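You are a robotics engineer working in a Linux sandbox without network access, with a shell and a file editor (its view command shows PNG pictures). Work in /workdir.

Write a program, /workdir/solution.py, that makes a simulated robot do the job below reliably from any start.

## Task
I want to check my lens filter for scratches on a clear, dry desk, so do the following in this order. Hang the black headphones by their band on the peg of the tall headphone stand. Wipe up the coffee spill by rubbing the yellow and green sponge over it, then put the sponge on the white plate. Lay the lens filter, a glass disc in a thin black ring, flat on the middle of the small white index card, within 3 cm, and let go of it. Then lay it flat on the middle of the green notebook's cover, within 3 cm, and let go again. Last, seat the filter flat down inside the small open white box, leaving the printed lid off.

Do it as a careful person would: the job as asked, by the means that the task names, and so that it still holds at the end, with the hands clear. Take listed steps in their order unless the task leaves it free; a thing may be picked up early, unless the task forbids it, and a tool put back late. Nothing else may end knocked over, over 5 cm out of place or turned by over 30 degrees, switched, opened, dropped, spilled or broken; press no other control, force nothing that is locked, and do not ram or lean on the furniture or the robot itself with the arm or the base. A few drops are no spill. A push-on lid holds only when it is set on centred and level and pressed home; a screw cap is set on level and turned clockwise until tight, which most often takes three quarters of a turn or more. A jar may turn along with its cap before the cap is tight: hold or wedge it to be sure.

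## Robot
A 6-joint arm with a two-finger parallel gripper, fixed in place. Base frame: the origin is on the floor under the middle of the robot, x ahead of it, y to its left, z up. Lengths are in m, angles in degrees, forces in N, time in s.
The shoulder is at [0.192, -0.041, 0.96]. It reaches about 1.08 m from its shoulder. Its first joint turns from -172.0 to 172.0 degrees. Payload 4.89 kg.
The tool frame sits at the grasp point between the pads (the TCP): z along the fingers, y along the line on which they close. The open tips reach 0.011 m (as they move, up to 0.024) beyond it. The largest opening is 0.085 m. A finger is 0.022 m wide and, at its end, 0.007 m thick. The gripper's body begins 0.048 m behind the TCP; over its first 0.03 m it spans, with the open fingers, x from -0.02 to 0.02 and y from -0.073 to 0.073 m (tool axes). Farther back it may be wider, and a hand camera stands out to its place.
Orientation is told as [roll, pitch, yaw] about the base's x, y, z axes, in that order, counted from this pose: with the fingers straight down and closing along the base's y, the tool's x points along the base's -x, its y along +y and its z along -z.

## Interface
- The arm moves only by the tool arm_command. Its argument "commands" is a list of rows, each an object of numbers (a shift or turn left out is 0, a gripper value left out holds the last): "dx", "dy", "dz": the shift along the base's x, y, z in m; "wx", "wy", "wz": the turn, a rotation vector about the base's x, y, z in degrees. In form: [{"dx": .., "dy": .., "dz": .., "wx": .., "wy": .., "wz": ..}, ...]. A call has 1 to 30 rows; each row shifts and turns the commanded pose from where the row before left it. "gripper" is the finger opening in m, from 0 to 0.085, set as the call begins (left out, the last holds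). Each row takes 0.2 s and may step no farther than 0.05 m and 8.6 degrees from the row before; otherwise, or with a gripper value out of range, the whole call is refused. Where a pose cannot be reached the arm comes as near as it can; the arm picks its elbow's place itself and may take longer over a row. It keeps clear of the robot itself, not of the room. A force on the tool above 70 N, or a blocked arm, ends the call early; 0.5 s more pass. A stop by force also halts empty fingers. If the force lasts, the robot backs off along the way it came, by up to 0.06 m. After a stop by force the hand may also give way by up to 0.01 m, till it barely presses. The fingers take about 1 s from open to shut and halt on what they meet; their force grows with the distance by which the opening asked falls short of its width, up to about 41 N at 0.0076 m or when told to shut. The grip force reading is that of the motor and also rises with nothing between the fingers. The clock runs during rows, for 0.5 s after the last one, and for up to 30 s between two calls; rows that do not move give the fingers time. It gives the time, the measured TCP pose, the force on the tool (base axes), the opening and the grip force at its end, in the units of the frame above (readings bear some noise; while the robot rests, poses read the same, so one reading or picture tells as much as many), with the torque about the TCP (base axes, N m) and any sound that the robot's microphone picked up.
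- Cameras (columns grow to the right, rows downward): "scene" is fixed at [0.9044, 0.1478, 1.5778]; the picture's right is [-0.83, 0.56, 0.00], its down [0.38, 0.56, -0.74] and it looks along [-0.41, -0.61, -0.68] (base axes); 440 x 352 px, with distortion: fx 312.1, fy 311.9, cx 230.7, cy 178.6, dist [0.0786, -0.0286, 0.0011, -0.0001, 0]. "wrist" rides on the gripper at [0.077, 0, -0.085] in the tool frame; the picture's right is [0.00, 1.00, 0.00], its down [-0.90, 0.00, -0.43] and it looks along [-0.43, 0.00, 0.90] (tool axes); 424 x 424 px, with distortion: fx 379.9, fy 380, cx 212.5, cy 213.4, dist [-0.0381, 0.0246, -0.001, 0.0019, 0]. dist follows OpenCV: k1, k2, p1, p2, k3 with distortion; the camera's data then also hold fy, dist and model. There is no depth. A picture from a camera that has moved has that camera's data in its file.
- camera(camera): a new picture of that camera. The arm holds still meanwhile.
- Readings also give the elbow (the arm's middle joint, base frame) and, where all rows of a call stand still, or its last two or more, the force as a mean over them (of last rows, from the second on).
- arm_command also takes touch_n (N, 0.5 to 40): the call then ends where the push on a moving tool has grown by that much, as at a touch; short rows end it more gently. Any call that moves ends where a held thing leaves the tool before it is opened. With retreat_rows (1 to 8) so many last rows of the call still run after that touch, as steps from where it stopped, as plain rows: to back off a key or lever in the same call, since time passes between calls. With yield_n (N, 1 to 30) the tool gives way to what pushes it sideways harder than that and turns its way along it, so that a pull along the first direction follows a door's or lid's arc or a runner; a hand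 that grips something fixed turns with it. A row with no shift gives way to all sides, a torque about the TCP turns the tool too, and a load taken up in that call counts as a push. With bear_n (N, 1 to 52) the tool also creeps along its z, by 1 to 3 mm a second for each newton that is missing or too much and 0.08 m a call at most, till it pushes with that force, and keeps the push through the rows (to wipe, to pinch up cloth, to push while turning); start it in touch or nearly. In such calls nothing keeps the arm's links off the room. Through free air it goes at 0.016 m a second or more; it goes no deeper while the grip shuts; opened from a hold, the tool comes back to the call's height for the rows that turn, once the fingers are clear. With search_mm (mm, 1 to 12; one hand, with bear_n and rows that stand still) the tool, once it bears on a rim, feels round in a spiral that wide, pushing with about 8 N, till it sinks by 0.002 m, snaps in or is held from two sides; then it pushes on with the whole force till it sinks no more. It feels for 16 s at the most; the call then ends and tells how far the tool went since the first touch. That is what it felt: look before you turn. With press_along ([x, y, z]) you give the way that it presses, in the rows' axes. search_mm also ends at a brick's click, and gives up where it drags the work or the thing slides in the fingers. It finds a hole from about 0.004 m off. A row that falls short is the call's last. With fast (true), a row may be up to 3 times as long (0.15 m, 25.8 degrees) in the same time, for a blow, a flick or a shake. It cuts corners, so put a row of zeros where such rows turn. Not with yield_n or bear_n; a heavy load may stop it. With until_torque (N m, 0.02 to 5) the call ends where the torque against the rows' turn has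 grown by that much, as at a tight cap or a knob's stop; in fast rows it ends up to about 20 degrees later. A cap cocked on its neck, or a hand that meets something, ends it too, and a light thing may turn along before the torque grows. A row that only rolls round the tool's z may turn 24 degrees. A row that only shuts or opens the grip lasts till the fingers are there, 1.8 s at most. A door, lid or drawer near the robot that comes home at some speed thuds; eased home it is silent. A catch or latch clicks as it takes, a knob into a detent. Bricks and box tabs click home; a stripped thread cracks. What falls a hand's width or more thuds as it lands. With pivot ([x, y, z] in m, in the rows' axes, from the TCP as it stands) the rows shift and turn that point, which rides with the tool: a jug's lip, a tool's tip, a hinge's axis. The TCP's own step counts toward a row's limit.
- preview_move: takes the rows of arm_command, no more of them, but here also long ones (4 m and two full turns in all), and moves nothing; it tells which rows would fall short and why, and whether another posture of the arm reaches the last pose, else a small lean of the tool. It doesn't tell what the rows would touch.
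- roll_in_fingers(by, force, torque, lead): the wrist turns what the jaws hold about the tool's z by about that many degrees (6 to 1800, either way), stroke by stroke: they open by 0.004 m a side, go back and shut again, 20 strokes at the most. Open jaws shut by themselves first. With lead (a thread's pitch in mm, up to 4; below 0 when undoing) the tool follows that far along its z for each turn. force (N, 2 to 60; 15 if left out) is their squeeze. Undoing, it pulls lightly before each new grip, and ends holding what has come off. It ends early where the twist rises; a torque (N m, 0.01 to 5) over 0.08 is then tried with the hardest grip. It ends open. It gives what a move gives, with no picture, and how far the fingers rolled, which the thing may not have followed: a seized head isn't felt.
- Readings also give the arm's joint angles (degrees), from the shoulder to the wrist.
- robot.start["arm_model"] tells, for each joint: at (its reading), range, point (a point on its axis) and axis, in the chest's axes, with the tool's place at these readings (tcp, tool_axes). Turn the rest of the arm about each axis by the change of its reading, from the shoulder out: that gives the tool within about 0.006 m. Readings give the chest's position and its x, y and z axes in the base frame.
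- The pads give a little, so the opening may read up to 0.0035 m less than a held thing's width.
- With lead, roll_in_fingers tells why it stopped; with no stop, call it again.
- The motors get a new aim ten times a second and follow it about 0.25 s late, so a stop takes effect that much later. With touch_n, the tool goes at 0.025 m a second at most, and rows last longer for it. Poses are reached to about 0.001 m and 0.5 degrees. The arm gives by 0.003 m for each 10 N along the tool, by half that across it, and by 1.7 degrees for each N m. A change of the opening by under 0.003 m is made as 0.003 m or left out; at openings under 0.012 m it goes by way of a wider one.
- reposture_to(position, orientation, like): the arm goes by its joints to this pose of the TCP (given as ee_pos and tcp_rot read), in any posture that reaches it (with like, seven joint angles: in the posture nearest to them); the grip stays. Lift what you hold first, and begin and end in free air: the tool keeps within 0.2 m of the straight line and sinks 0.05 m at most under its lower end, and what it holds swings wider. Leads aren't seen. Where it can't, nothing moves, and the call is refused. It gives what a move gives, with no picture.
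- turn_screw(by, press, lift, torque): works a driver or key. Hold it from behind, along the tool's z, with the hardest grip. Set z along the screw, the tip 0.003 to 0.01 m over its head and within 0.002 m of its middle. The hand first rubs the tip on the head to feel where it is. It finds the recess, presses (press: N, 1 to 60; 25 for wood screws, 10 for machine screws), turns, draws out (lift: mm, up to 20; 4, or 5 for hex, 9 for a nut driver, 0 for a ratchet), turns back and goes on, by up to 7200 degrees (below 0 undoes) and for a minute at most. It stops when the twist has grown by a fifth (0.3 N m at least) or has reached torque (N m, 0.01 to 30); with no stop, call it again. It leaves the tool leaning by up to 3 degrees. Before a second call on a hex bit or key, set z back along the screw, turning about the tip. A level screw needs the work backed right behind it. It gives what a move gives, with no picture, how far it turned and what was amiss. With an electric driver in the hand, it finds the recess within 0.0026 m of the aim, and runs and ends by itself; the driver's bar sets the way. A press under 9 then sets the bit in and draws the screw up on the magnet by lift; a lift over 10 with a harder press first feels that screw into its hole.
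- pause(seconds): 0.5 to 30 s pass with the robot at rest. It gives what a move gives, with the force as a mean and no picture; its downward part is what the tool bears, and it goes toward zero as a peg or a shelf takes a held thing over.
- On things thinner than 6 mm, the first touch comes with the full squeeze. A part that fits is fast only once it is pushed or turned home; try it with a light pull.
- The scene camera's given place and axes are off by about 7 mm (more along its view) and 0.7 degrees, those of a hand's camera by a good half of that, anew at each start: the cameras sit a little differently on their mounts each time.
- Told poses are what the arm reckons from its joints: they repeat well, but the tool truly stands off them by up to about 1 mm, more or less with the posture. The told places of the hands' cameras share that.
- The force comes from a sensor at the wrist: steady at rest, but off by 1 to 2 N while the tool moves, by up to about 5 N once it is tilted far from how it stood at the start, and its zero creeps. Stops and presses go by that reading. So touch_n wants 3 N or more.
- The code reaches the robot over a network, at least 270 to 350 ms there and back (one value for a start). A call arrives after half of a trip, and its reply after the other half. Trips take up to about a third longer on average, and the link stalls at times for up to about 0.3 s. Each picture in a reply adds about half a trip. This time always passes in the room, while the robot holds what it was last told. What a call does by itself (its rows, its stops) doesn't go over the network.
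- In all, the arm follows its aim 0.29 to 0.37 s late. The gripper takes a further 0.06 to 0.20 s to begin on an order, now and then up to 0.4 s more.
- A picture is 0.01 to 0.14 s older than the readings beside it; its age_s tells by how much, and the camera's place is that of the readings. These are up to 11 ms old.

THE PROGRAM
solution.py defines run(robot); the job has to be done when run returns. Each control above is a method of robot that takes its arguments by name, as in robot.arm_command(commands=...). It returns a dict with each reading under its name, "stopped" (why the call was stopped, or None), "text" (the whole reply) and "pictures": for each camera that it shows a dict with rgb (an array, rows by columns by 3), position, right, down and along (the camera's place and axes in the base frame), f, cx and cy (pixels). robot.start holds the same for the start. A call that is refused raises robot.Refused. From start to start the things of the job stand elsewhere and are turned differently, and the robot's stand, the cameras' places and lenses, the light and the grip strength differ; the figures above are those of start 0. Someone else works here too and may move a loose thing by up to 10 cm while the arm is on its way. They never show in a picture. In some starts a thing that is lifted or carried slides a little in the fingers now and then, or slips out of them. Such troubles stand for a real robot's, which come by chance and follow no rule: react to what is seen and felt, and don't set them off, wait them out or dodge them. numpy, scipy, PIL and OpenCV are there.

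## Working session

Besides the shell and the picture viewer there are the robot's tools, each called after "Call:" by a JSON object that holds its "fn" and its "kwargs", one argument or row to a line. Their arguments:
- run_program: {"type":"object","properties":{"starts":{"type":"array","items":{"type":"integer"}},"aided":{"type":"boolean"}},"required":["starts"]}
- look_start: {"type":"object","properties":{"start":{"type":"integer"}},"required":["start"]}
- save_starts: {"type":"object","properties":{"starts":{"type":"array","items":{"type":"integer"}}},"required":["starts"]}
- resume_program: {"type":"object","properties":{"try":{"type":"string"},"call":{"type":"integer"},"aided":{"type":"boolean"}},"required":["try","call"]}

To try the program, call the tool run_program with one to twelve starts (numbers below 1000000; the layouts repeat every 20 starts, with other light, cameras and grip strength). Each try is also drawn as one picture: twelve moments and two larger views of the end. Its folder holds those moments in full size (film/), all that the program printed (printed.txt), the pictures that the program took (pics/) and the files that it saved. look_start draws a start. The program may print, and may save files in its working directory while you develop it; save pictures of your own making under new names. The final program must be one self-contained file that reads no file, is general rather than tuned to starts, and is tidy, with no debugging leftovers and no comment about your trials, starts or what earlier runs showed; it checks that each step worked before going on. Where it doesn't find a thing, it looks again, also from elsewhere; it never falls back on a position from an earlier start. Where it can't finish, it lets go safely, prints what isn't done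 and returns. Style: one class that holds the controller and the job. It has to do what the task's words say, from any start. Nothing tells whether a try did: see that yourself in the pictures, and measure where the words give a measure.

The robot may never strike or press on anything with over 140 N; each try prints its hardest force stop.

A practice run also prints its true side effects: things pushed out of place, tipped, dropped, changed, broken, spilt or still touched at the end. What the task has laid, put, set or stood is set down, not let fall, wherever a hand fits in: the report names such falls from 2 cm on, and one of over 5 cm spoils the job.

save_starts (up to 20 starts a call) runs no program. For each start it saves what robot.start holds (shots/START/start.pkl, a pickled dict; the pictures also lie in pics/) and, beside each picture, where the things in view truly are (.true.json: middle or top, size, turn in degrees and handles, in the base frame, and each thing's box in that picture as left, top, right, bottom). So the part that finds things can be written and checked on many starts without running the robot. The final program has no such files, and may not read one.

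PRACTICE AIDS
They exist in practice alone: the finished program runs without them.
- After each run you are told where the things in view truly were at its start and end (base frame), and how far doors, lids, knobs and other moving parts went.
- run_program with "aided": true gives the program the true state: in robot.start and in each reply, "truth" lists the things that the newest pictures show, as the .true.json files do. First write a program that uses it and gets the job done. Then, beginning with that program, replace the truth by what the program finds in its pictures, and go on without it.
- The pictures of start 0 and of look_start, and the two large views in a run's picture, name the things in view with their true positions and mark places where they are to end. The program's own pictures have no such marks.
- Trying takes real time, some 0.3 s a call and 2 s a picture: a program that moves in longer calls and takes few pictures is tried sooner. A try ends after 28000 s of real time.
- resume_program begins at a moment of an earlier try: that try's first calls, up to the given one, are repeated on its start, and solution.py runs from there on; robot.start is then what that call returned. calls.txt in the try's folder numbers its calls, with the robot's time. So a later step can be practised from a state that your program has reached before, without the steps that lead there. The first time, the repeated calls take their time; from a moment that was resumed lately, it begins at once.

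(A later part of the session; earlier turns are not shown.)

```bash
cd /workdir; cat src/30_cam.py src/35_calib.py src/40_find.py
```

```text
    # ------------------------------------------------------------------ pictures

    def view_of(self, picture):
        """A picture with its camera's geometry; a wrist picture also knows where the hand hides it."""
        view = Record(
            rgb=np.asarray(picture["rgb"]), told_place=np.array(picture["position"], float),
            told_axes=Rotation.from_matrix([picture[k] for k in ("right", "down", "along")]).as_matrix(),
            matrix=np.array([[picture["f"], 0, picture["cx"]],
                             [0, picture.get("fy", picture["f"]), picture["cy"]], [0, 0, 1.0]]),
            dist=np.array(picture.get("dist", np.zeros(5)), float), tool=self.pose, gap=self.gap,
            load=[], maps={})
        view.place, view.axes = view.told_place, view.told_axes
        return view

    def correct(self, view, error):
        """Sets a wrist view's camera pose, given the error of the camera's mount."""
        view.place = view.told_place + error[:3] @ view.told_axes
        view.axes = Rotation.from_rotvec(error[3:]).as_matrix() @ view.told_axes
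        return view

    def photograph(self):
        picture = self.robot.camera(camera="wrist")["pictures"]["wrist"]
        return self.mask_load(self.correct(self.view_of(picture), self.mount_error))

    def mask_load(self, view):
        """Tells a view what the load hides; a squeezed sponge bulges."""
        if self.held:
            bulge = 1.15 if self.held == "sponge" else 1.0
            view.load, view.maps = [placed(self.hold, bulge * part) for part in SHAPES[self.held].body], {}
        return view

    @staticmethod
    def project(view, points):
        c = (np.asarray(points, float) - view.place) @ view.axes.T
        depth = np.maximum(c[..., 2], 1e-3)
        x, y = c[..., 0] / depth, c[..., 1] / depth
        k1, k2, p1, p2, k3 = view.dist
        r2 = np.minimum(x * x + y * y, 1.0)
        gain = 1 + r2 * (k1 + r2 * (k2 + r2 * k3))
        near = r2 < 1.0
        u = x * gain + near * (2 * p1 * x * y + p2 * (r2 + 2 * x * x))
        v = y * gain + near * (p1 * (r2 + 2 * y * y) + 2 * p2 * x * y)
        m = view.matrix
        return np.clip(np.stack([m[0, 0] * u + m[0, 2], m[1, 1] * v + m[1, 2]], axis=-1), -5e3, 5e3)

    @staticmethod
    def rays(view, pixels):
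        flat = cv2.undistortPoints(np.asarray(pixels, float).reshape(-1, 1, 2), view.matrix, view.dist)[:, 0]
        return unit(np.c_[flat, np.ones(len(flat))] @ view.axes)

    def on_plane(self, view, pixels, height):
        rays = self.rays(view, pixels)
        return view.place + rays * ((height - view.place[2]) / np.minimum(rays[:, 2], -1e-3))[:, None]

    def camera_poses(self, places, target, roll, above_centre=0.0):
        """Tool poses that put the wrist camera at the places, with the target so far above its centre."""
        sight = unit(target - places)
        outward = unit(level(target - self.shoulder))
        down = axes_from(sight, outward + 0.7 * UP)
        a = np.radians(roll)[..., None]
        down = axes_from(sight, down[..., 0] * np.cos(a) + down[..., 1] * np.sin(a))[..., 0]
        b = np.radians(above_centre)
        along, down = sight * np.cos(b) + down * np.sin(b), down * np.cos(b) - sight * np.sin(b)
        axes = np.stack([np.cross(down, along), down, along], axis=-1) @ CAMERA_AXES
        axes = axes_from(axes[..., 2], axes[..., 0])
        return places - axes @ CAMERA_PLACE, axes

    def look_from(self, places, costs, target, rolls=(0, -40, 40), above_centre=3.0):
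        """A picture of the target from the cheapest of the camera places that the arm can take, or None."""
        which, roll = grid(range(len(places)), rolls)
        which = which.astype(int)
        places, axes = self.camera_poses(places[which], target, roll, above_centre)
        room = self.clearance(places, axes, load=self.load_balls())
        last_joint = self.posture(places, axes).joints[:, 5] - self.posture(*self.pose).joints[5]
        costs = costs[which] + np.abs(last_joint) / 900 + 10 * np.maximum(0.04 - room, 0)
        for i in [i for i in np.argsort(costs) if room[i] > 0.02][:6]:
            if self.travel((places[i], axes[i])):
                return self.photograph()
        return None

    def look_at(self, target, distance, unlike=(), slant=0.0, above_centre=3.0):
        """A picture from about that far and that slant, from a side that other views did not take."""
        slants, sides, scales = grid([0.1, 12, 24, 36, 48, 60], np.arange(0, 360, 30), [1.0, 1.25, 1.6])
        away = heading(sides) * np.sin(np.radians(slants))[:, None] + UP * np.cos(np.radians(slants))[:, None]
        places = target + away * distance * scales[:, None]
        costs = np.abs(slants - slant) / 100 + (scales - 1) + 0.3 * np.linalg.norm(places - self.place, axis=1)
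        for view in unlike:
            costs += 2 * np.maximum(0.5 - np.linalg.norm(away - unit(view.place - target), axis=1), 0)
        return self.look_from(places, costs, target, np.arange(-150, 181, 30), above_centre)

    def look_out(self, side, target, rolls=(0, -30, 30)):
        """A picture taken high up and close to the robot, as near as may be to a bearing."""
        offsets, radii = grid(np.arange(-40, 41, 4), [0.38, 0.42, 0.46])
        places = level(self.shoulder) + heading(side + offsets) * radii[:, None] + UP * (self.desk + 0.5)
        return self.look_from(places, np.abs(offsets) / 30 + radii, target, rolls)

    def survey(self, shift=0.0):
        """Pictures of the work area that the scene camera watches."""
        scene = self.view_of(self.robot.start["pictures"]["scene"])
        ahead = bearing(self.on_plane(scene, [scene.matrix[:2, 2]], self.desk)[0] - self.shoulder) + shift
        stations = [(44, 60, 0.58, 0), (34, 38, 0.54, 0), (26, 22, 0.88, -150), (14, 16, 0.52, -60), (4, 8, 0.88, 0),
                    (0, -6, 0.52, 0), (-10, -28, 0.52, 40), (-16, -26, 0.88, 0), (-26, -44, 0.6, 0)]
        if bearing(turn(-ahead * UP) @ (self.place - self.shoulder)) < 0:
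            stations.reverse()
        views = [self.look_out(ahead + side, level(self.shoulder) + heading(ahead + aim) * far + UP * self.desk,
                               (roll, roll - 20, roll + 20)) for side, aim, far, roll in stations]
        return [view for view in views if view]

    def unhidden(self, view):
        """Where a wrist picture shows neither the fingers nor what they hold."""
        if "unhidden" not in view.maps:
            tip = self.tip_length(view.gap)
            parts = [np.stack(grid([-0.012, 0.012], side * (view.gap / 2 + np.array([-0.001, out])), along), axis=-1)
                     for side in (-1, 1) for out, along in ((0.009, [-0.03, tip + 0.001]), (0.03, [-0.06, -0.016]))]
            hidden = self.silhouette(view, [placed(view.tool, part) for part in parts + view.load])
            margin = 9 if self.mount_error.any() else 27
            view.maps["unhidden"] = cv2.dilate(hidden, np.ones((margin, margin), np.uint8)) == 0
        return view.maps["unhidden"]

    def silhouette(self, view, parts):
        mask = np.zeros(view.rgb.shape[:2], np.uint8)
        for part in parts:
            cv2.fillConvexPoly(mask, cv2.convexHull(np.int32(np.round(self.project(view, part)))), 1)
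        return mask

    @staticmethod
    def crossing(place_a, rays_a, place_b, rays_b):
        """Where pairs of rays pass each other, and the angle by which they miss."""
        base, normal = place_b - place_a, np.cross(rays_a, rays_b)
        square = np.maximum(dot(normal, normal), 1e-9)
        depth_a = dot(np.cross(base, rays_b), normal) / square
        depth_b = dot(np.cross(base, rays_a), normal) / square
        points = (place_a + rays_a * depth_a[..., None] + place_b + rays_b * depth_b[..., None]) / 2
        miss = dot(base, normal) / np.sqrt(square) / np.maximum(np.hypot(depth_a, depth_b), 0.1)
        return points, np.where(np.minimum(depth_a, depth_b) > 0.12, miss, 1.0)

    def shared_features(self, views):
        """For pairs of views, the rays (in camera axes) to the features that both show."""
        sift, found, pairs = cv2.SIFT_create(2500, contrastThreshold=0.012), [], []
        for view in views:
            grey = cv2.cvtColor(view.rgb, cv2.COLOR_RGB2GRAY)
            points, looks = sift.detectAndCompute(grey, np.uint8(self.unhidden(view)))
            if len(points) > 10:
                pixels = np.array([p.pt for p in points]) - 0.25
                found.append((view, self.rays(view, pixels), np.sqrt(looks / looks.sum(axis=1, keepdims=True))))
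        for (a, rays_a, looks_a), (b, rays_b, looks_b) in itertools.combinations(found, 2):
            if np.linalg.norm(a.place - b.place) < 0.08:
                continue
            across = unit(np.cross(b.place - a.place, rays_a))
            likeness = np.where(np.abs(across @ rays_b.T) < 0.035, looks_a @ looks_b.T, 0)
            best, mine = likeness.argmax(axis=1), np.arange(len(rays_a))
            second, first = np.sqrt(np.maximum(1 - np.partition(likeness, -2, axis=1)[:, -2:], 0)).T
            good = (first < 0.78 * second) & (first < 0.36) & (likeness.argmax(axis=0)[best] == mine)
            good &= np.abs(self.crossing(a.place, rays_a, b.place, rays_b[best])[1]) < 0.03
            if good.sum() >= 6:
                pairs.append((a, rays_a[good] @ a.axes.T, b, rays_b[best[good]] @ b.axes.T))
        return pairs

    def calibrate(self, views):
        """Finds the wrist camera's true mount, the desk's height and the places of features."""
        pairs = self.shared_features(views)
        if not pairs:
            raise RuntimeError("the pictures of the desk have nothing in common")

        def cloud(error):
            for view in views:
                self.correct(view, error)
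            crossed = [self.crossing(a.place, rays_a @ a.axes, b.place, rays_b @ b.axes)
                       for a, rays_a, b, rays_b in pairs]
            return np.vstack([c[0] for c in crossed]), np.concatenate([c[1] for c in crossed])

        def residuals(x, on_desk):
            points, miss = cloud(x[:6])
            return np.r_[miss / 0.001, (points[on_desk, 2] - x[6]) / 0.002, x[:6] / ([0.004] * 3 + [0.008] * 3)]

        x, on_desk = np.r_[self.mount_error, self.desk], slice(0, 0)
        for softness in (4.0, 1.0, 1.0):
            x = least_squares(residuals, x, loss="cauchy", f_scale=softness, x_scale=0.005, args=(on_desk,)).x
            points, miss = cloud(x[:6])
            heights = points[(np.abs(miss) < 0.003) & (np.abs(points[:, 2] - self.desk) < 0.25), 2]
            if len(heights) < 20:
                raise RuntimeError("no desk top was seen")
            heights.sort()
            x[6] = heights[np.argmax(np.searchsorted(heights, heights + 0.006) - np.arange(len(heights)))] + 0.003
            on_desk = (np.abs(points[:, 2] - x[6]) < 0.005) & (np.abs(miss) < 0.003)
        self.mount_error, self.desk = x[:6], float(np.median(points[on_desk, 2]))
        for view in views:
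            view.maps.clear()
        self.features = points[np.abs(miss) < 0.002]

    def map_clutter(self):
        """Keeps as obstacles the features over the desk that belong to no known thing.

        Tall clutter is taken to go on upward, since pictures seldom show all of it.
        """
        points = thinned(self.features, 0.004)
        points = points[distances(points, self.obstacle_points(clutter=False), 0.03) > 0.02]
        low = points[(points[:, 2] > self.desk + 0.012) & (points[:, 2] < self.desk + 0.13)]
        low = low[cKDTree(low).query_ball_point(low, 0.03, return_length=True) >= 4]
        low = low[inside_by(placed(self.things["headphones"], SHAPES["headphones"].skin), low) < 0]
        tall = level(points[points[:, 2] >= self.desk + 0.13])
        tall = thinned(tall[cKDTree(tall).query_ball_point(tall, 0.02, return_length=True) >= 5], 0.012)
        self.clutter = np.vstack([low] + [tall + UP * (self.desk + h) for h in np.arange(0.135, 0.55, 0.02)])
        flat = thinned(self.features[np.abs(self.features[:, 2] - self.desk) < 0.004], 0.004)
        flat = np.vstack([flat[cKDTree(flat).query_ball_point(flat, 0.03, return_length=True) >= 4],
                          self.obstacle_points(clutter=False)])
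        self.desk_outline = flat[ConvexHull(flat[:, :2]).vertices]

    # ------------------------------------------------------------------ finding things

    @staticmethod
    def shaded(view, shade):
        if shade not in view.maps:
            logs = np.log(cv2.GaussianBlur(np.float32(view.rgb), (0, 0), 0.7) + 12)
            view.maps[shade] = logs @ np.float32(SHADES[shade])
        return view.maps[shade]

    def sample(self, view, shade, pixels):
        """A shade's values at an array of pixels, and whether the picture shows them."""
        pixels = np.float32(pixels)
        shown = cv2.remap(np.uint8(self.unhidden(view)), pixels, None, cv2.INTER_NEAREST) > 0
        return cv2.remap(self.shaded(view, shade), pixels, None, cv2.INTER_LINEAR, borderMode=cv2.BORDER_REPLICATE), shown

    @staticmethod
    def lattice(centre, radius, cell):
        """A square of level places about a centre, in rows along x."""
        steps = np.arange(-round(radius / cell), round(radius / cell) + 1) * cell
        x, y = np.meshgrid(steps, steps)
        return np.stack([x, y, 0 * x], axis=-1) + centre

    def desk_map(self, views, shade, places):
        """The mean of a shade over the views at a lattice of places, and where any view shows it."""
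        total, weight = np.zeros((2, *places.shape[:2]), np.float32)
        for view in views:
            values, shown = self.sample(view, shade, self.project(view, places))
            sight = places - view.place
            sharpness = shown * np.abs(sight[..., 2]) ** 2 / dot(sight, sight) ** 3
            total += sharpness * values
            weight += sharpness
        return total / np.maximum(weight, 1e-6), weight > 0

    def bare_desk_map(self, views, shade, places):
        """A desk map that leaves out what the known things cover or hide."""
        parts = [placed(pose, part) for name, pose in self.things.items() if name != self.held for part in SHAPES[name].body]
        masked = []
        for view in views:
            covered = self.silhouette(view, [part for part in parts if ((part - view.place) @ view.axes[2]).min() > 0.02])
            masked.append(changed(view, maps={"unhidden": self.unhidden(view) & (cv2.dilate(covered, disc(7)) == 0)}))
        return self.desk_map(masked, shade, places)

    def likely_poses(self, shape, views, centre, radius, count, cell=0.004):
        """The poses within a radius at which the shape's footprint stands out most from the desk."""
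        size = np.linalg.norm(shape.skin[:, :2], axis=1).max() + 0.025
        places = self.lattice(centre + UP * shape.height, radius + size, cell)
        values, shown = self.desk_map(views, shape.shade, places)
        layers, half = np.float32(np.dstack([values * shown, shown])), int(size / cell)
        yaws, scores = np.arange(0.0, max(shape.turns, 1), 12.0), []
        for yaw in yaws:
            inside = np.zeros((2 * half + 1,) * 2, np.uint8)
            for part in [part for part in shape.parts if part[:, 2].max() < 0.1]:
                corners = (part @ turn(UP * yaw).T)[:, :2] / cell + half
                cv2.fillConvexPoly(inside, cv2.convexHull(np.int32(np.round(corners))), 1)
            around = (cv2.distanceTransform(1 - inside, cv2.DIST_L2, 3) < 0.02 / cell) & (inside == 0)
            sums = [cv2.filter2D(layers, -1, np.float32(k / k.sum()), borderType=cv2.BORDER_CONSTANT)
                    for k in (inside, around)]
            inner, outer = [s[..., 0] / np.maximum(s[..., 1], 0.01) for s in sums]
            scores.append((inner - outer) * np.clip(2.5 * np.minimum(sums[0][..., 1], sums[1][..., 1]) - 1, 0, 1))
        scores = np.array(scores) * (np.linalg.norm(level(places - centre), axis=-1) <= radius)
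        poses = []
        for _ in range(count):
            k, row, column = np.unravel_index(scores.argmax(), scores.shape)
            if scores[k, row, column] < 0.2 * shape.contrast:
                break
            poses.append((places[row, column] - UP * shape.height, turn(UP * yaws[k])))
            alike = np.abs((yaws - yaws[k] + 180) % 360 - 180) < (45 if shape.turns == 360 else 181)
            scores[alike[:, None, None] & (np.linalg.norm(places - places[row, column], axis=-1) < 0.04)] = 0
        return poses

    def outline(self, view, parts):
        """Points on the outline of convex parts in a view, with their outward normals in the picture."""
        parts = [part for part in parts if ((part - view.place) @ view.axes[2]).min() > 0.015]
        points, normals = [np.zeros((0, 3))], [np.zeros((0, 2))]
        for part in parts:
            pixels = self.project(view, part)
            ring = cv2.convexHull(np.float32(pixels), returnPoints=False)[:, 0]
            ring = np.r_[ring, ring[0]]
            edges = np.diff(pixels[ring], axis=0)
            lengths = np.r_[0, np.cumsum(np.linalg.norm(edges, axis=1))]
            marks = np.arange(1.0, lengths[-1], max(3.0, lengths[-1] / 150))
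            points.append(np.stack([np.interp(marks, lengths, c) for c in part[ring].T], axis=-1))
            normals.append(unit(edges[np.searchsorted(lengths, marks) - 1][:, ::-1] * [1, -1]))
        points, normals = np.vstack(points), np.vstack(normals)
        if len(parts) > 1 and len(points):
            beside = np.float32(self.project(view, points) + 2.5 * normals)[None]
            free = cv2.remap(self.silhouette(view, parts), beside, None, cv2.INTER_NEAREST)[0] == 0
            points, normals = points[free], normals[free]
        return points, normals

    def edge_offsets(self, view, shape, points, normals, reach):
        """For outline points: how many pixels out the picture's edge lies, its strength, and if it shows."""
        scale = view.matrix[0, 0] / np.linalg.norm(points - view.place, axis=1)
        step = np.maximum(reach * scale / 6, 0.75)
        marks = np.arange(-8, 9)
        pixels = self.project(view, points)[:, None] + (step[:, None] * marks)[..., None] * normals[:, None]
        values, shown = self.sample(view, shape.shade, pixels)
        drop = (values[:, :-4] + values[:, 1:-3] - values[:, 3:-1] - values[:, 4:]) / 2
        best = np.clip((np.minimum(drop, 2 * shape.contrast + 0.2 * drop) * np.exp(-(marks[2:-2] / 6) ** 2)).argmax(axis=1), 1, 11)
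        before, peak, after = [drop[np.arange(len(drop)), best + i] for i in (-1, 0, 1)]
        between = np.clip((after - before) / np.maximum(2 * (2 * peak - before - after), 1e-3), -1, 1)
        return (best - 6 + between) * step, np.clip(peak / shape.contrast, 0, 1), shown[:, 4:-4].all(axis=1), scale

    def fit(self, shape, views, pose, freedom=ON_DESK, reaches=(0.012, 0.008, 0.005, 0.003, 0.003), stiffness=0.0):
        """Moves a shape till its outline lies on the pictures' edges.

        The rows of freedom are the small shifts and turns, in the shape's own frame, that it may make;
        stiffness holds it to the pose that it begins with.
        Gives the pose, the share of the outline that the pictures bear out, and how much of it they show.
        """
        def moved(x):
            motion = x @ freedom
            return compose(pose, (motion[:3], turn(motion[3:])))

        support, seen, gone = 0.0, 0.0, np.zeros(len(freedom))
        for reach in reaches:
            slopes, offsets, weights, borne, seen = [], [], [], [], 0.0
            for view in views:
                points, normals = self.outline(view, [placed(pose, part) for part in shape.parts])
                if not len(points):
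                    continue
                offset, strength, shown, scale = self.edge_offsets(view, shape, points, normals, reach)
                seen = max(seen, shown.mean())
                own, pixels = within(pose, points[shown]), self.project(view, points[shown])
                slopes.append(np.stack([dot(self.project(view, placed(moved(x), own)) - pixels, normals[shown])
                                        for x in np.eye(len(freedom))], axis=-1))
                offsets.append(offset[shown])
                closeness = 1 / (1 + (offset / np.maximum(0.4 * reach * scale, 1.0)) ** 2)
                weights.append((strength ** 2 * closeness)[shown])
                borne.append((strength * (np.abs(offset) < np.maximum(0.0025 * scale, 1.6)))[shown])
            if sum(map(len, offsets)) < 15:
                return Record(pose=pose, support=0.0, seen=0.0)
            slopes, offsets, weights = np.vstack(slopes), np.concatenate(offsets), np.concatenate(weights)
            support = np.concatenate(borne).mean()
            weighted = slopes.T * weights
            change = np.linalg.solve(weighted @ slopes + (0.3 + stiffness) * np.eye(len(freedom)),
                                     weighted @ offsets - stiffness * gone)
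            pose, gone = moved(change), gone + change
        return Record(pose=pose, support=support, seen=seen)

    def views_showing(self, views, point):
        return [view for view in views if self.sample(view, "black", self.project(view, point)[None, None])[1][0, 0]]

    def surface_under(self, place):
        """The name of the uppermost thing at a place that others may lie on, or None for the bare desk."""
        names = [name for name, (x, y, _) in SURFACES.items()
                 if name in self.things and np.all(np.abs(within(self.things[name], place)[:2]) < (x, y))]
        return max(names, key=lambda name: SURFACES[name][2], default=None)

    def at_rest(self, name, pose):
        """A thing's pose when it lies level on whatever is under that place."""
        base = self.surface_under(pose[0]) if name in ("filter", "sponge") else None
        return level(pose[0]) + UP * (self.desk + (SURFACES[base][2] if base else 0.0)), turn(UP * bearing(pose[1][:, 0]))

    def shape_at(self, name, place):
        """What a thing looks like when it lies at that place."""
        if name == "filter":
            shade, contrast = RING_LOOKS[self.surface_under(place)]
            return changed(SHAPES[name], shade=shade, contrast=contrast)
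        return SHAPES[name]

    @staticmethod
    def merit(name, fit):
        """Over 1 where the pictures bear a fit out."""
        return fit.support * min(fit.seen / 0.5, 1.0) / SHAPES[name].least

    def search(self, name, views, centre, radius, count=5):
        """The best fit of a thing that lies within a radius of a place, or None."""
        fits = []
        for place, axes in self.likely_poses(SHAPES[name], views, level(centre) + UP * self.desk, radius, count):
            place, axes = self.at_rest(name, (place, axes))
            shape, showing = self.shape_at(name, place), self.views_showing(views, place)
            if name == "stand":
                facing = [turn(UP * (bearing(place - self.shoulder) + a)) for a in range(-80, 81, 20)]
                place = self.fit(changed(shape, parts=shape.parts[:1]), showing, (place, axes)).pose[0]
                axes = max((self.fit(shape, showing, (place, a), reaches=(0.01, 0.004)) for a in facing),
                           key=lambda fit: fit.support).pose[1]
            fits.append(self.fit(shape, showing, (place, axes)))
            if self.merit(name, fits[-1]) > 1 and fits[-1].support > 0.92:
                break
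        best = max(fits, key=lambda fit: self.merit(name, fit), default=None)
        return best if best and self.merit(name, best) > 1 else None

    def notice(self, name, views, radius=0.14):
        """Brings a thing's pose up to date. Gives how far it has moved, or None if the views don't show it."""
        before = self.things[name]
        shape = self.shape_at(name, before[0])
        fit = self.fit(shape, views, before)
        if self.merit(name, fit) < 1.15:
            fits = [fit, self.search(name, views, before[0], radius)]
            fit = max(filter(None, fits), key=lambda f: self.merit(name, f))
        if self.merit(name, fit) <= 1:
            return None
        self.things[name] = fit.pose
        swing = np.linalg.norm(turn_of(fit.pose[1] @ before[1].T)) % max(shape.turns, 1)
        return np.linalg.norm(fit.pose[0] - before[0]) + 0.001 * min(swing, max(shape.turns, 1) - swing)

    def still_there(self, name, view):
        """Whether a close view, as far as it shows a thing's place, finds it there; refines its pose if so."""
        fit = self.fit(self.shape_at(name, self.things[name][0]), [view], self.things[name], stiffness=0.5)
        if fit.seen > 0.1 and fit.support < 0.55:
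            return False
        self.things[name] = fit.pose
        return True

    def search_desk(self, names, views):
        """Looks for things anywhere within the arm's reach; gives the names of those not found."""
        fits = {name: self.search(name, views, self.shoulder, 1.1, 4 if name == "stand" else 30) for name in names}
        self.things.update({name: fit.pose for name, fit in fits.items() if fit})
        return [name for name in names if not fits[name]]

    def find(self, name, distance=0.3):
        """Looks for a thing where it was last, then from farther off, then everywhere; gives the views."""
        views = []
        for far in (distance, 0.42, 0.5):
            views += filter(None, [self.look_at(self.things[name][0], far, views,
                                                above_centre=16.0 if self.held else 5.0)])
            if views and self.notice(name, views[-2:], 0.14 if far == distance else 0.3) is not None:
                return views[-2:]
        views = self.survey()
        if self.search_desk([name], views):
            raise RuntimeError(f"the {name} can no longer be seen")
        return views

    def take_stock(self):
        """Finds the desk, the things of the job and what stands in the way."""
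        views, missing = [], list(SHAPES)
        for shift in (0.0, 13.0, -13.0):
            views += self.survey(shift)
            self.calibrate(views)
            missing = self.search_desk(missing, views)
            if not missing:
                break
        else:
            raise RuntimeError("not found: " + ", ".join(missing))
        ends = [self.things[name][0] + 0.2 * UP for name in ("stand", "headphones")]
        targets = [ends[0] + f * (ends[1] - ends[0]) for f in (0.15, 0.85)]
        sides = [bearing(targets[0] - self.shoulder) + offset for offset in (4, -28)]
        for side, target in [(0, 0), (0, 1), (1, 1), (1, 0)]:
            views += filter(None, [self.look_out(sides[side], targets[target])])
        self.calibrate(views)
        stand = self.search("stand", views[-4:], self.things["stand"][0], 0.14, 2)
        if stand:
            self.things["stand"] = stand.pose
        self.map_clutter()
        return views
```

```bash
cd /workdir; cat src/50_hand.py src/60_head.py
```

```text
    # ------------------------------------------------------------------ picking up and setting down

    @staticmethod
    def leaning(forward, lean):
        """Tool axes with the camera on the forward side, the hand leaning that way by so many degrees."""
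        a = np.radians(lean)[..., None]
        return axes_from(-UP * np.cos(a) - forward * np.sin(a), forward)

    def line_up(self, name, plan):
        """Hovers over a grasp of the thing, planning anew till a look finds it where it was."""
        for _ in range(6):
            grasp = plan()
            if grasp is None:
                return None
            hover = backed(compose(self.things[name], grasp.own), grasp.hover)
            moved = self.notice(name, [self.photograph()]) if self.travel(hover, gripper=OPEN) else None
            if moved is None:
                self.find(name)
            elif moved < 0.01:
                return grasp
        raise RuntimeError(f"the hand could not be lined up with the {name}")

    def close_on(self, name, squeeze, widths):
        """Shuts the fingers if the thing lies between them; tells whether they hold the expected width."""
        if not self.still_there(name, self.photograph()):
            return False
        self.grip(squeeze)
        if widths[0] < self.gap < widths[1] and self.reply["gripper_force"] > 3:
            self.held, self.hold, self.held_gap = name, compose(inverse(self.pose), self.things[name]), self.gap
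        return self.held == name

    def take(self, name, grasp, opening, squeeze, widths, lift):
        """Grips the thing that the hand hovers over and lifts it; tells whether it came along."""
        goal = compose(self.things[name], grasp.own)
        self.grip(opening)
        if self.follow([backed(goal, 0.07)]) and self.follow([goal], 0.01, touch_n=7):
            if self.close_on(name, squeeze, widths):
                self.shift(lift * UP, 0.01)
        if not self.held:
            self.grip(opening)
            self.follow([backed(goal, grasp.hover)], 0.015)
        return self.held == name

    def load_is_lost(self):
        """Tells whether the load has just left the fingers; it is then taken to lie under them."""
        if not self.held or (self.reply["gripper_force"] > 2 and self.gap > self.held_gap / 2):
            return False
        self.things[self.held] = self.at_rest(self.held, compose(self.pose, self.hold))
        self.held = None
        return True

    def lower(self, most, touch=3.0):
        """Sinks till something bears the hand or its load; tells whether that happened."""
        self.shift(-most * UP, 0.004, touch_n=touch)
        return "force" in (self.reply["stopped"] or "")

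    def let_go(self, opening):
        if self.held:
            self.things[self.held] = compose(self.pose, self.hold)
        self.held = None
        self.grip(opening)

    def put_back(self):
        """Sets the load, if there is one, down where it was picked up."""
        if self.held and self.travel(raised(compose(self.things[self.held], inverse(self.hold)), 0.05)):
            self.lower(0.07, 4.0)
            self.lay_down(self.gap + 0.025)

    def lay_down(self, opening):
        """Lets go of a load that rests on a level surface, and draws the hand back."""
        name = self.held
        self.let_go(opening)
        if name:
            self.things[name] = self.at_rest(name, self.things[name])
        self.shift(-0.1 * self.axes[:, 2], 0.012)

    def check_hold(self, view):
        """Measures how the load sits between the fingers; gives the share of its outline that is borne out."""
        bare = changed(view, load=[], maps={})
        centre, axes = inverse(self.hold)
        shifts = [[*way, 0, 0, 0] for way in (axes * [0.001, 0.0003, 0.001]).T]
        turns = [[*np.cross(centre, np.radians(way)), *way] for way in (axes * [0.2, 1.0, 0.4]).T]
        fit = self.fit(SHAPES[self.held], [bare], compose(self.pose, self.hold), np.array(shifts + turns), stiffness=3.0)
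        if fit.support > 0.3:
            self.hold = compose(inverse(self.pose), fit.pose)
        return fit.support

    # ------------------------------------------------------------------ headphones

    def hang_poses(self, grasps, tilt, swing):
        """The tool's poses with the headphones on the peg, just over it and in front of it, and on leaving."""
        upright = np.array([[0.0, 0.0, -1.0], [0.0, 1.0, 0.0], [1.0, 0.0, 0.0]])
        crown = np.array([-0.004, 0.0, PEG_HEIGHT + PEG_RADIUS]), turn(UP * swing) @ turn([0, tilt, 0]) @ upright
        on = compose(compose(compose(self.things["stand"], crown), inverse(CROWN)), grasps)
        over = raised(on, 0.028)
        return Record(on=on, over=over, front=(over[0] - 0.09 * self.things["stand"][1][:, 0], over[1]),
                      leaving=[backed(on, 0.045), raised(backed(on, 0.115), 0.035)])

    def best_hangs(self, grasps):
        """For each grasp the cost of its best way of hanging, with that way's tilt and swing."""
        ways, costs = np.transpose(grid([2, 7, 12, 17], [0, -10, 10])), []
        for tilt, swing in ways:
            poses = self.hang_poses(grasps, tilt, swing)
            by_stand, elsewhere = [np.min([self.clearance(*pose, gap=BAND_OPENING, skip=skip)
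                                           for pose in (poses.on, poses.over, poses.front, *poses.leaving)], axis=0)
                                   for skip in (["headphones"], ["headphones", "stand"])]
            cost = (tilt ** 2 + swing ** 2) / 300 + 60 * np.maximum(0.015 - by_stand, 0) + 40 * np.maximum(0.04 - elsewhere, 0)
            costs.append(np.where((by_stand > 0.004) & (elsewhere > 0.018), cost, np.inf))
        return np.min(costs, axis=0), ways[np.argmin(costs, axis=0)]

    def band_grasps(self):
        """Grasps of the padded band, in the lying headphones' frame, from which they can be hung."""
        angle, lean = grid([-46, -38, 40, 48, 56], np.arange(-24, 41, 8))
        middle, along = band_point(angle)
        axes = self.leaning(unit(level(along)) * -np.sign(angle)[:, None], lean)
        places = middle - axes[..., 2] * np.maximum(0.006, 0.036 - middle[:, 2])[:, None]
        balls = self.hand_balls(BAND_OPENING)
        centres = places[:, None] + balls[:, :3] @ axes.transpose(0, 2, 1)
        past_cups = np.min(distances(centres, CUP_SKIN, 0.1) - balls[:, 3], axis=1)
        costs, ways = self.best_hangs((places, axes))
        costs += (lean / 40) ** 2 + 50 * np.maximum(0.03 - past_cups, 0)
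        usable = np.isfinite(costs) & (past_cups > 0.008)
        return Record(own=(places[usable], axes[usable]), costs=costs[usable], ways=ways[usable])

    def room_to_take(self, lying, grasps, opening, lift):
        """The room for each of the grasps (columns) with the headphones lying in each of the poses (rows)."""
        poses = compose((lying[0][:, None], lying[1][:, None]), grasps)
        room = [self.clearance(*pose, gap=gap, skip=["headphones"])
                for pose, gap in ((poses, opening), (backed(poses, 0.1), OPEN), (raised(poses, lift), opening))]
        return np.min(room, axis=0).reshape(poses[0].shape[:2])

    def band_costs(self, grasps, lying):
        """What each grasp (columns) costs when the headphones lie in each of the poses (rows)."""
        room = self.room_to_take(lying, grasps.own, BAND_OPENING, 0.06)
        joints = self.posture(*compose((lying[0][:, None], lying[1][:, None]), grasps.own)).joints
        hanging = self.posture(*self.hang_poses(grasps.own, 6, 0).on).joints
        costs = (grasps.costs + 50 * np.maximum(0.03 - room, 0) + np.maximum(30 - joints[..., 2], 0) / 30
                 + ((hanging[:, 5] - joints[..., 5]) / 200) ** 2)
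        return np.where(room > 0.008, costs, np.inf)

    def way_to_peg(self, start, front, load):
        """Waypoints that raise the headphones upright at once and bring them to the peg from above.

        That lifts their lead over the things on the desk instead of dragging it through them.
        """
        rise, share, draw_in, facing = grid([1.0, 0.5, 0.0], [0.0, 0.15, 0.3, 0.5], np.arange(0, 0.25, 0.04), [0, 1])
        for i in np.argsort(draw_in + 0.3 * share - 0.3 * rise):
            top = front[0] + CARRY_RISE * rise[i] * (UP - 0.3 * self.things["stand"][1][:, 0]), front[1]
            place = level(start[0] + share[i] * (top[0] - start[0])) + UP * top[0][2]
            swing = facing[i] * (bearing(place - self.shoulder) - bearing(top[0] - self.shoulder))
            via = place - draw_in[i] * unit(level(place - self.shoulder)), turn(UP * swing) @ top[1]
            if self.clearance(*via, 0.015, load, ["headphones"])[0] > 0.02:
                leeway, room = self.leeway([start, via, top, front], 0.015, load, ["headphones"])
                if leeway > -0.01 and room.min() > 0:
                    return [via, top]
        return None

    def plan_band_grasp(self):
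        grasps, lying = self.band_grasps(), self.things["headphones"]
        costs = self.band_costs(grasps, zip_poses([lying]))[0]
        for i in [i for i in np.argsort(costs) if np.isfinite(costs[i])][:6]:
            own = picked(grasps.own, i)
            if self.way_to_peg(raised(compose(lying, own), 0.06), self.hang_poses(own, *grasps.ways[i]).front,
                               self.load_balls("headphones", inverse(own))):
                return Record(own=own, hover=0.1, hang=grasps.ways[i])
        return None

    def plan_moving(self):
        """A grasp of an ear cup, and a free place close by where the band lies well for the hand."""
        lying = self.things["headphones"]
        cup, side, lean = grid([0, 1], [-1, 1], np.arange(-30, 31, 10))
        cups = CUPS[cup.astype(int)]
        axes = self.leaning(heading(cups[:, 3]) * side[:, None], lean)
        own = cups[:, :3] - 0.018 * axes[..., 2], axes
        x, y, angle = grid(np.arange(-0.15, 0.16, 0.025), np.arange(-0.15, 0.16, 0.025), np.arange(-160, 161, 20))
        goals = lying[0] + np.c_[x, y, 0 * x], turn(angle[:, None] * UP) @ lying[1]
        footprint = thinned(level(SHAPES["headphones"].skin), 0.015)
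        spots = level(goals[0][:, None] + footprint @ goals[1].transpose(0, 2, 1))
        free = distances(spots, level(self.obstacle_points(["headphones"])), 0.03).min(axis=1)
        effort = 50 * (0.03 - free) + 4 * np.hypot(x, y) + np.abs(angle) / 200
        usable = (free > 0.008) & (inside_by(self.desk_outline, spots).min(axis=1) > 0.03)
        goals, effort = picked(goals, usable), effort[usable]
        room = np.minimum(*[self.room_to_take(pose, own, CUP_OPENING, 0.035) for pose in (zip_poses([lying]), goals)])
        costs = effort + self.band_costs(self.band_grasps(), goals).min(axis=1, initial=np.inf)
        costs = np.where(room > 0.015, costs[:, None] + (lean / 30) ** 2 + 50 * np.maximum(0.04 - room, 0), np.inf)
        for best in np.argsort(costs, axis=None)[:min(200, np.isfinite(costs).sum())]:
            goal, grasp = [picked(poses, i) for poses, i in zip((goals, own), np.unravel_index(best, costs.shape))]
            ends = [raised(compose(pose, grasp), 0.035) for pose in (lying, goal)]
            last_joint = self.posture(*zip_poses(ends)).joints[:, 5]
            load = self.load_balls("headphones", inverse(grasp))
            if (abs(last_joint[1] - last_joint[0]) < 185
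                    and self.clearance(*self.through(ends, 0.015, 5.0), 0.045, load, ["headphones"]).min() > 0.004):
                return Record(own=grasp, hover=0.11, goal=goal)
        return None

    def move_headphones(self):
        """Lifts the headphones by a cup and lays them where the hand can get at their band."""
        grasp = self.line_up("headphones", self.plan_moving)
        if grasp is None:
            raise RuntimeError("the headphones lie where the hand cannot take them")
        if self.take("headphones", grasp, CUP_OPENING, 0.0, (0.028, 0.055), 0.035):
            self.follow([raised(compose(grasp.goal, grasp.own), 0.035)], 0.015, 4.0)
            if self.held:
                self.lower(0.045, 6.0)
            self.lay_down(CUP_OPENING)
        self.find("headphones")

    def face_peg(self, hang):
        """Carries the headphones to the front of the peg; tells whether it is seen where it was."""
        front = self.hang_poses(inverse(self.hold), *hang).front
        way = self.way_to_peg(self.pose, front, self.load_balls())
        if not (way and self.follow(way, 0.025, 5.0) and self.follow([front], 0.01, touch_n=6)):
            return False
        view = self.photograph()
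        self.check_hold(view)
        lip = self.fit(LIP, [self.mask_load(view)], self.things["stand"], ON_DESK[:2] * [[0.3], [1.0]], stiffness=1.0)
        if lip.support > LIP.least:
            self.things["stand"] = lip.pose
        return lip.support > LIP.least

    def put_on_peg(self, hang):
        """Passes the held band over the peg, lowers it till the peg bears it, and lets go."""
        for _ in range(3):
            poses = self.hang_poses(inverse(self.hold), *hang)
            if self.follow([poses.front], 0.01, 3.0) and self.follow([poses.over], 0.01, touch_n=5):
                if self.lower(0.045) and self.held and abs(self.place[2] - poses.on[0][2]) < 0.016:
                    self.let_go(BAND_OPENING)
                    self.follow(poses.leaving, 0.015)
                    return True
                self.follow([poses.over], 0.01)
            self.follow([poses.front], 0.01)
            if not self.held:
                break
            self.check_hold(self.photograph())
        return False

    def hang_on_peg(self):
        """Whether a look at the stand shows the headphones hanging there."""
        stand = self.things["stand"]
        crown = placed(stand, [0.0, 0.0, PEG_HEIGHT + PEG_RADIUS])
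        view = self.photograph()
        centre, axes = inverse(self.things["headphones"])[0] + crown @ self.things["headphones"][1], np.eye(3)
        shifts = [[*way, 0, 0, 0] for way in 0.001 * axes]
        turns = [[*np.cross(centre, np.radians(way)), *way] for way in axes]
        fit = self.fit(SHAPES["headphones"], [view], self.things["headphones"], np.array(shifts + turns),
                       (0.02, 0.012, 0.012, 0.008, 0.005, 0.003), stiffness=1.0)
        self.things["headphones"] = fit.pose
        return fit.support > 0.3 and np.linalg.norm(placed(fit.pose, CROWN[0]) - crown) < 0.035

    def hang_headphones(self):
        for _ in range(5):
            grasp = self.line_up("headphones", self.plan_band_grasp)
            if grasp is None:
                self.move_headphones()
                continue
            if self.take("headphones", grasp, BAND_OPENING, 0.0, (0.008, 0.024), 0.06):
                self.check_hold(self.photograph())
                if self.face_peg(grasp.hang) and self.put_on_peg(grasp.hang) and self.hang_on_peg():
                    return
                self.put_back()
                self.find("stand", 0.4)
            self.find("headphones")
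        raise RuntimeError("the headphones would not go onto the peg")
```

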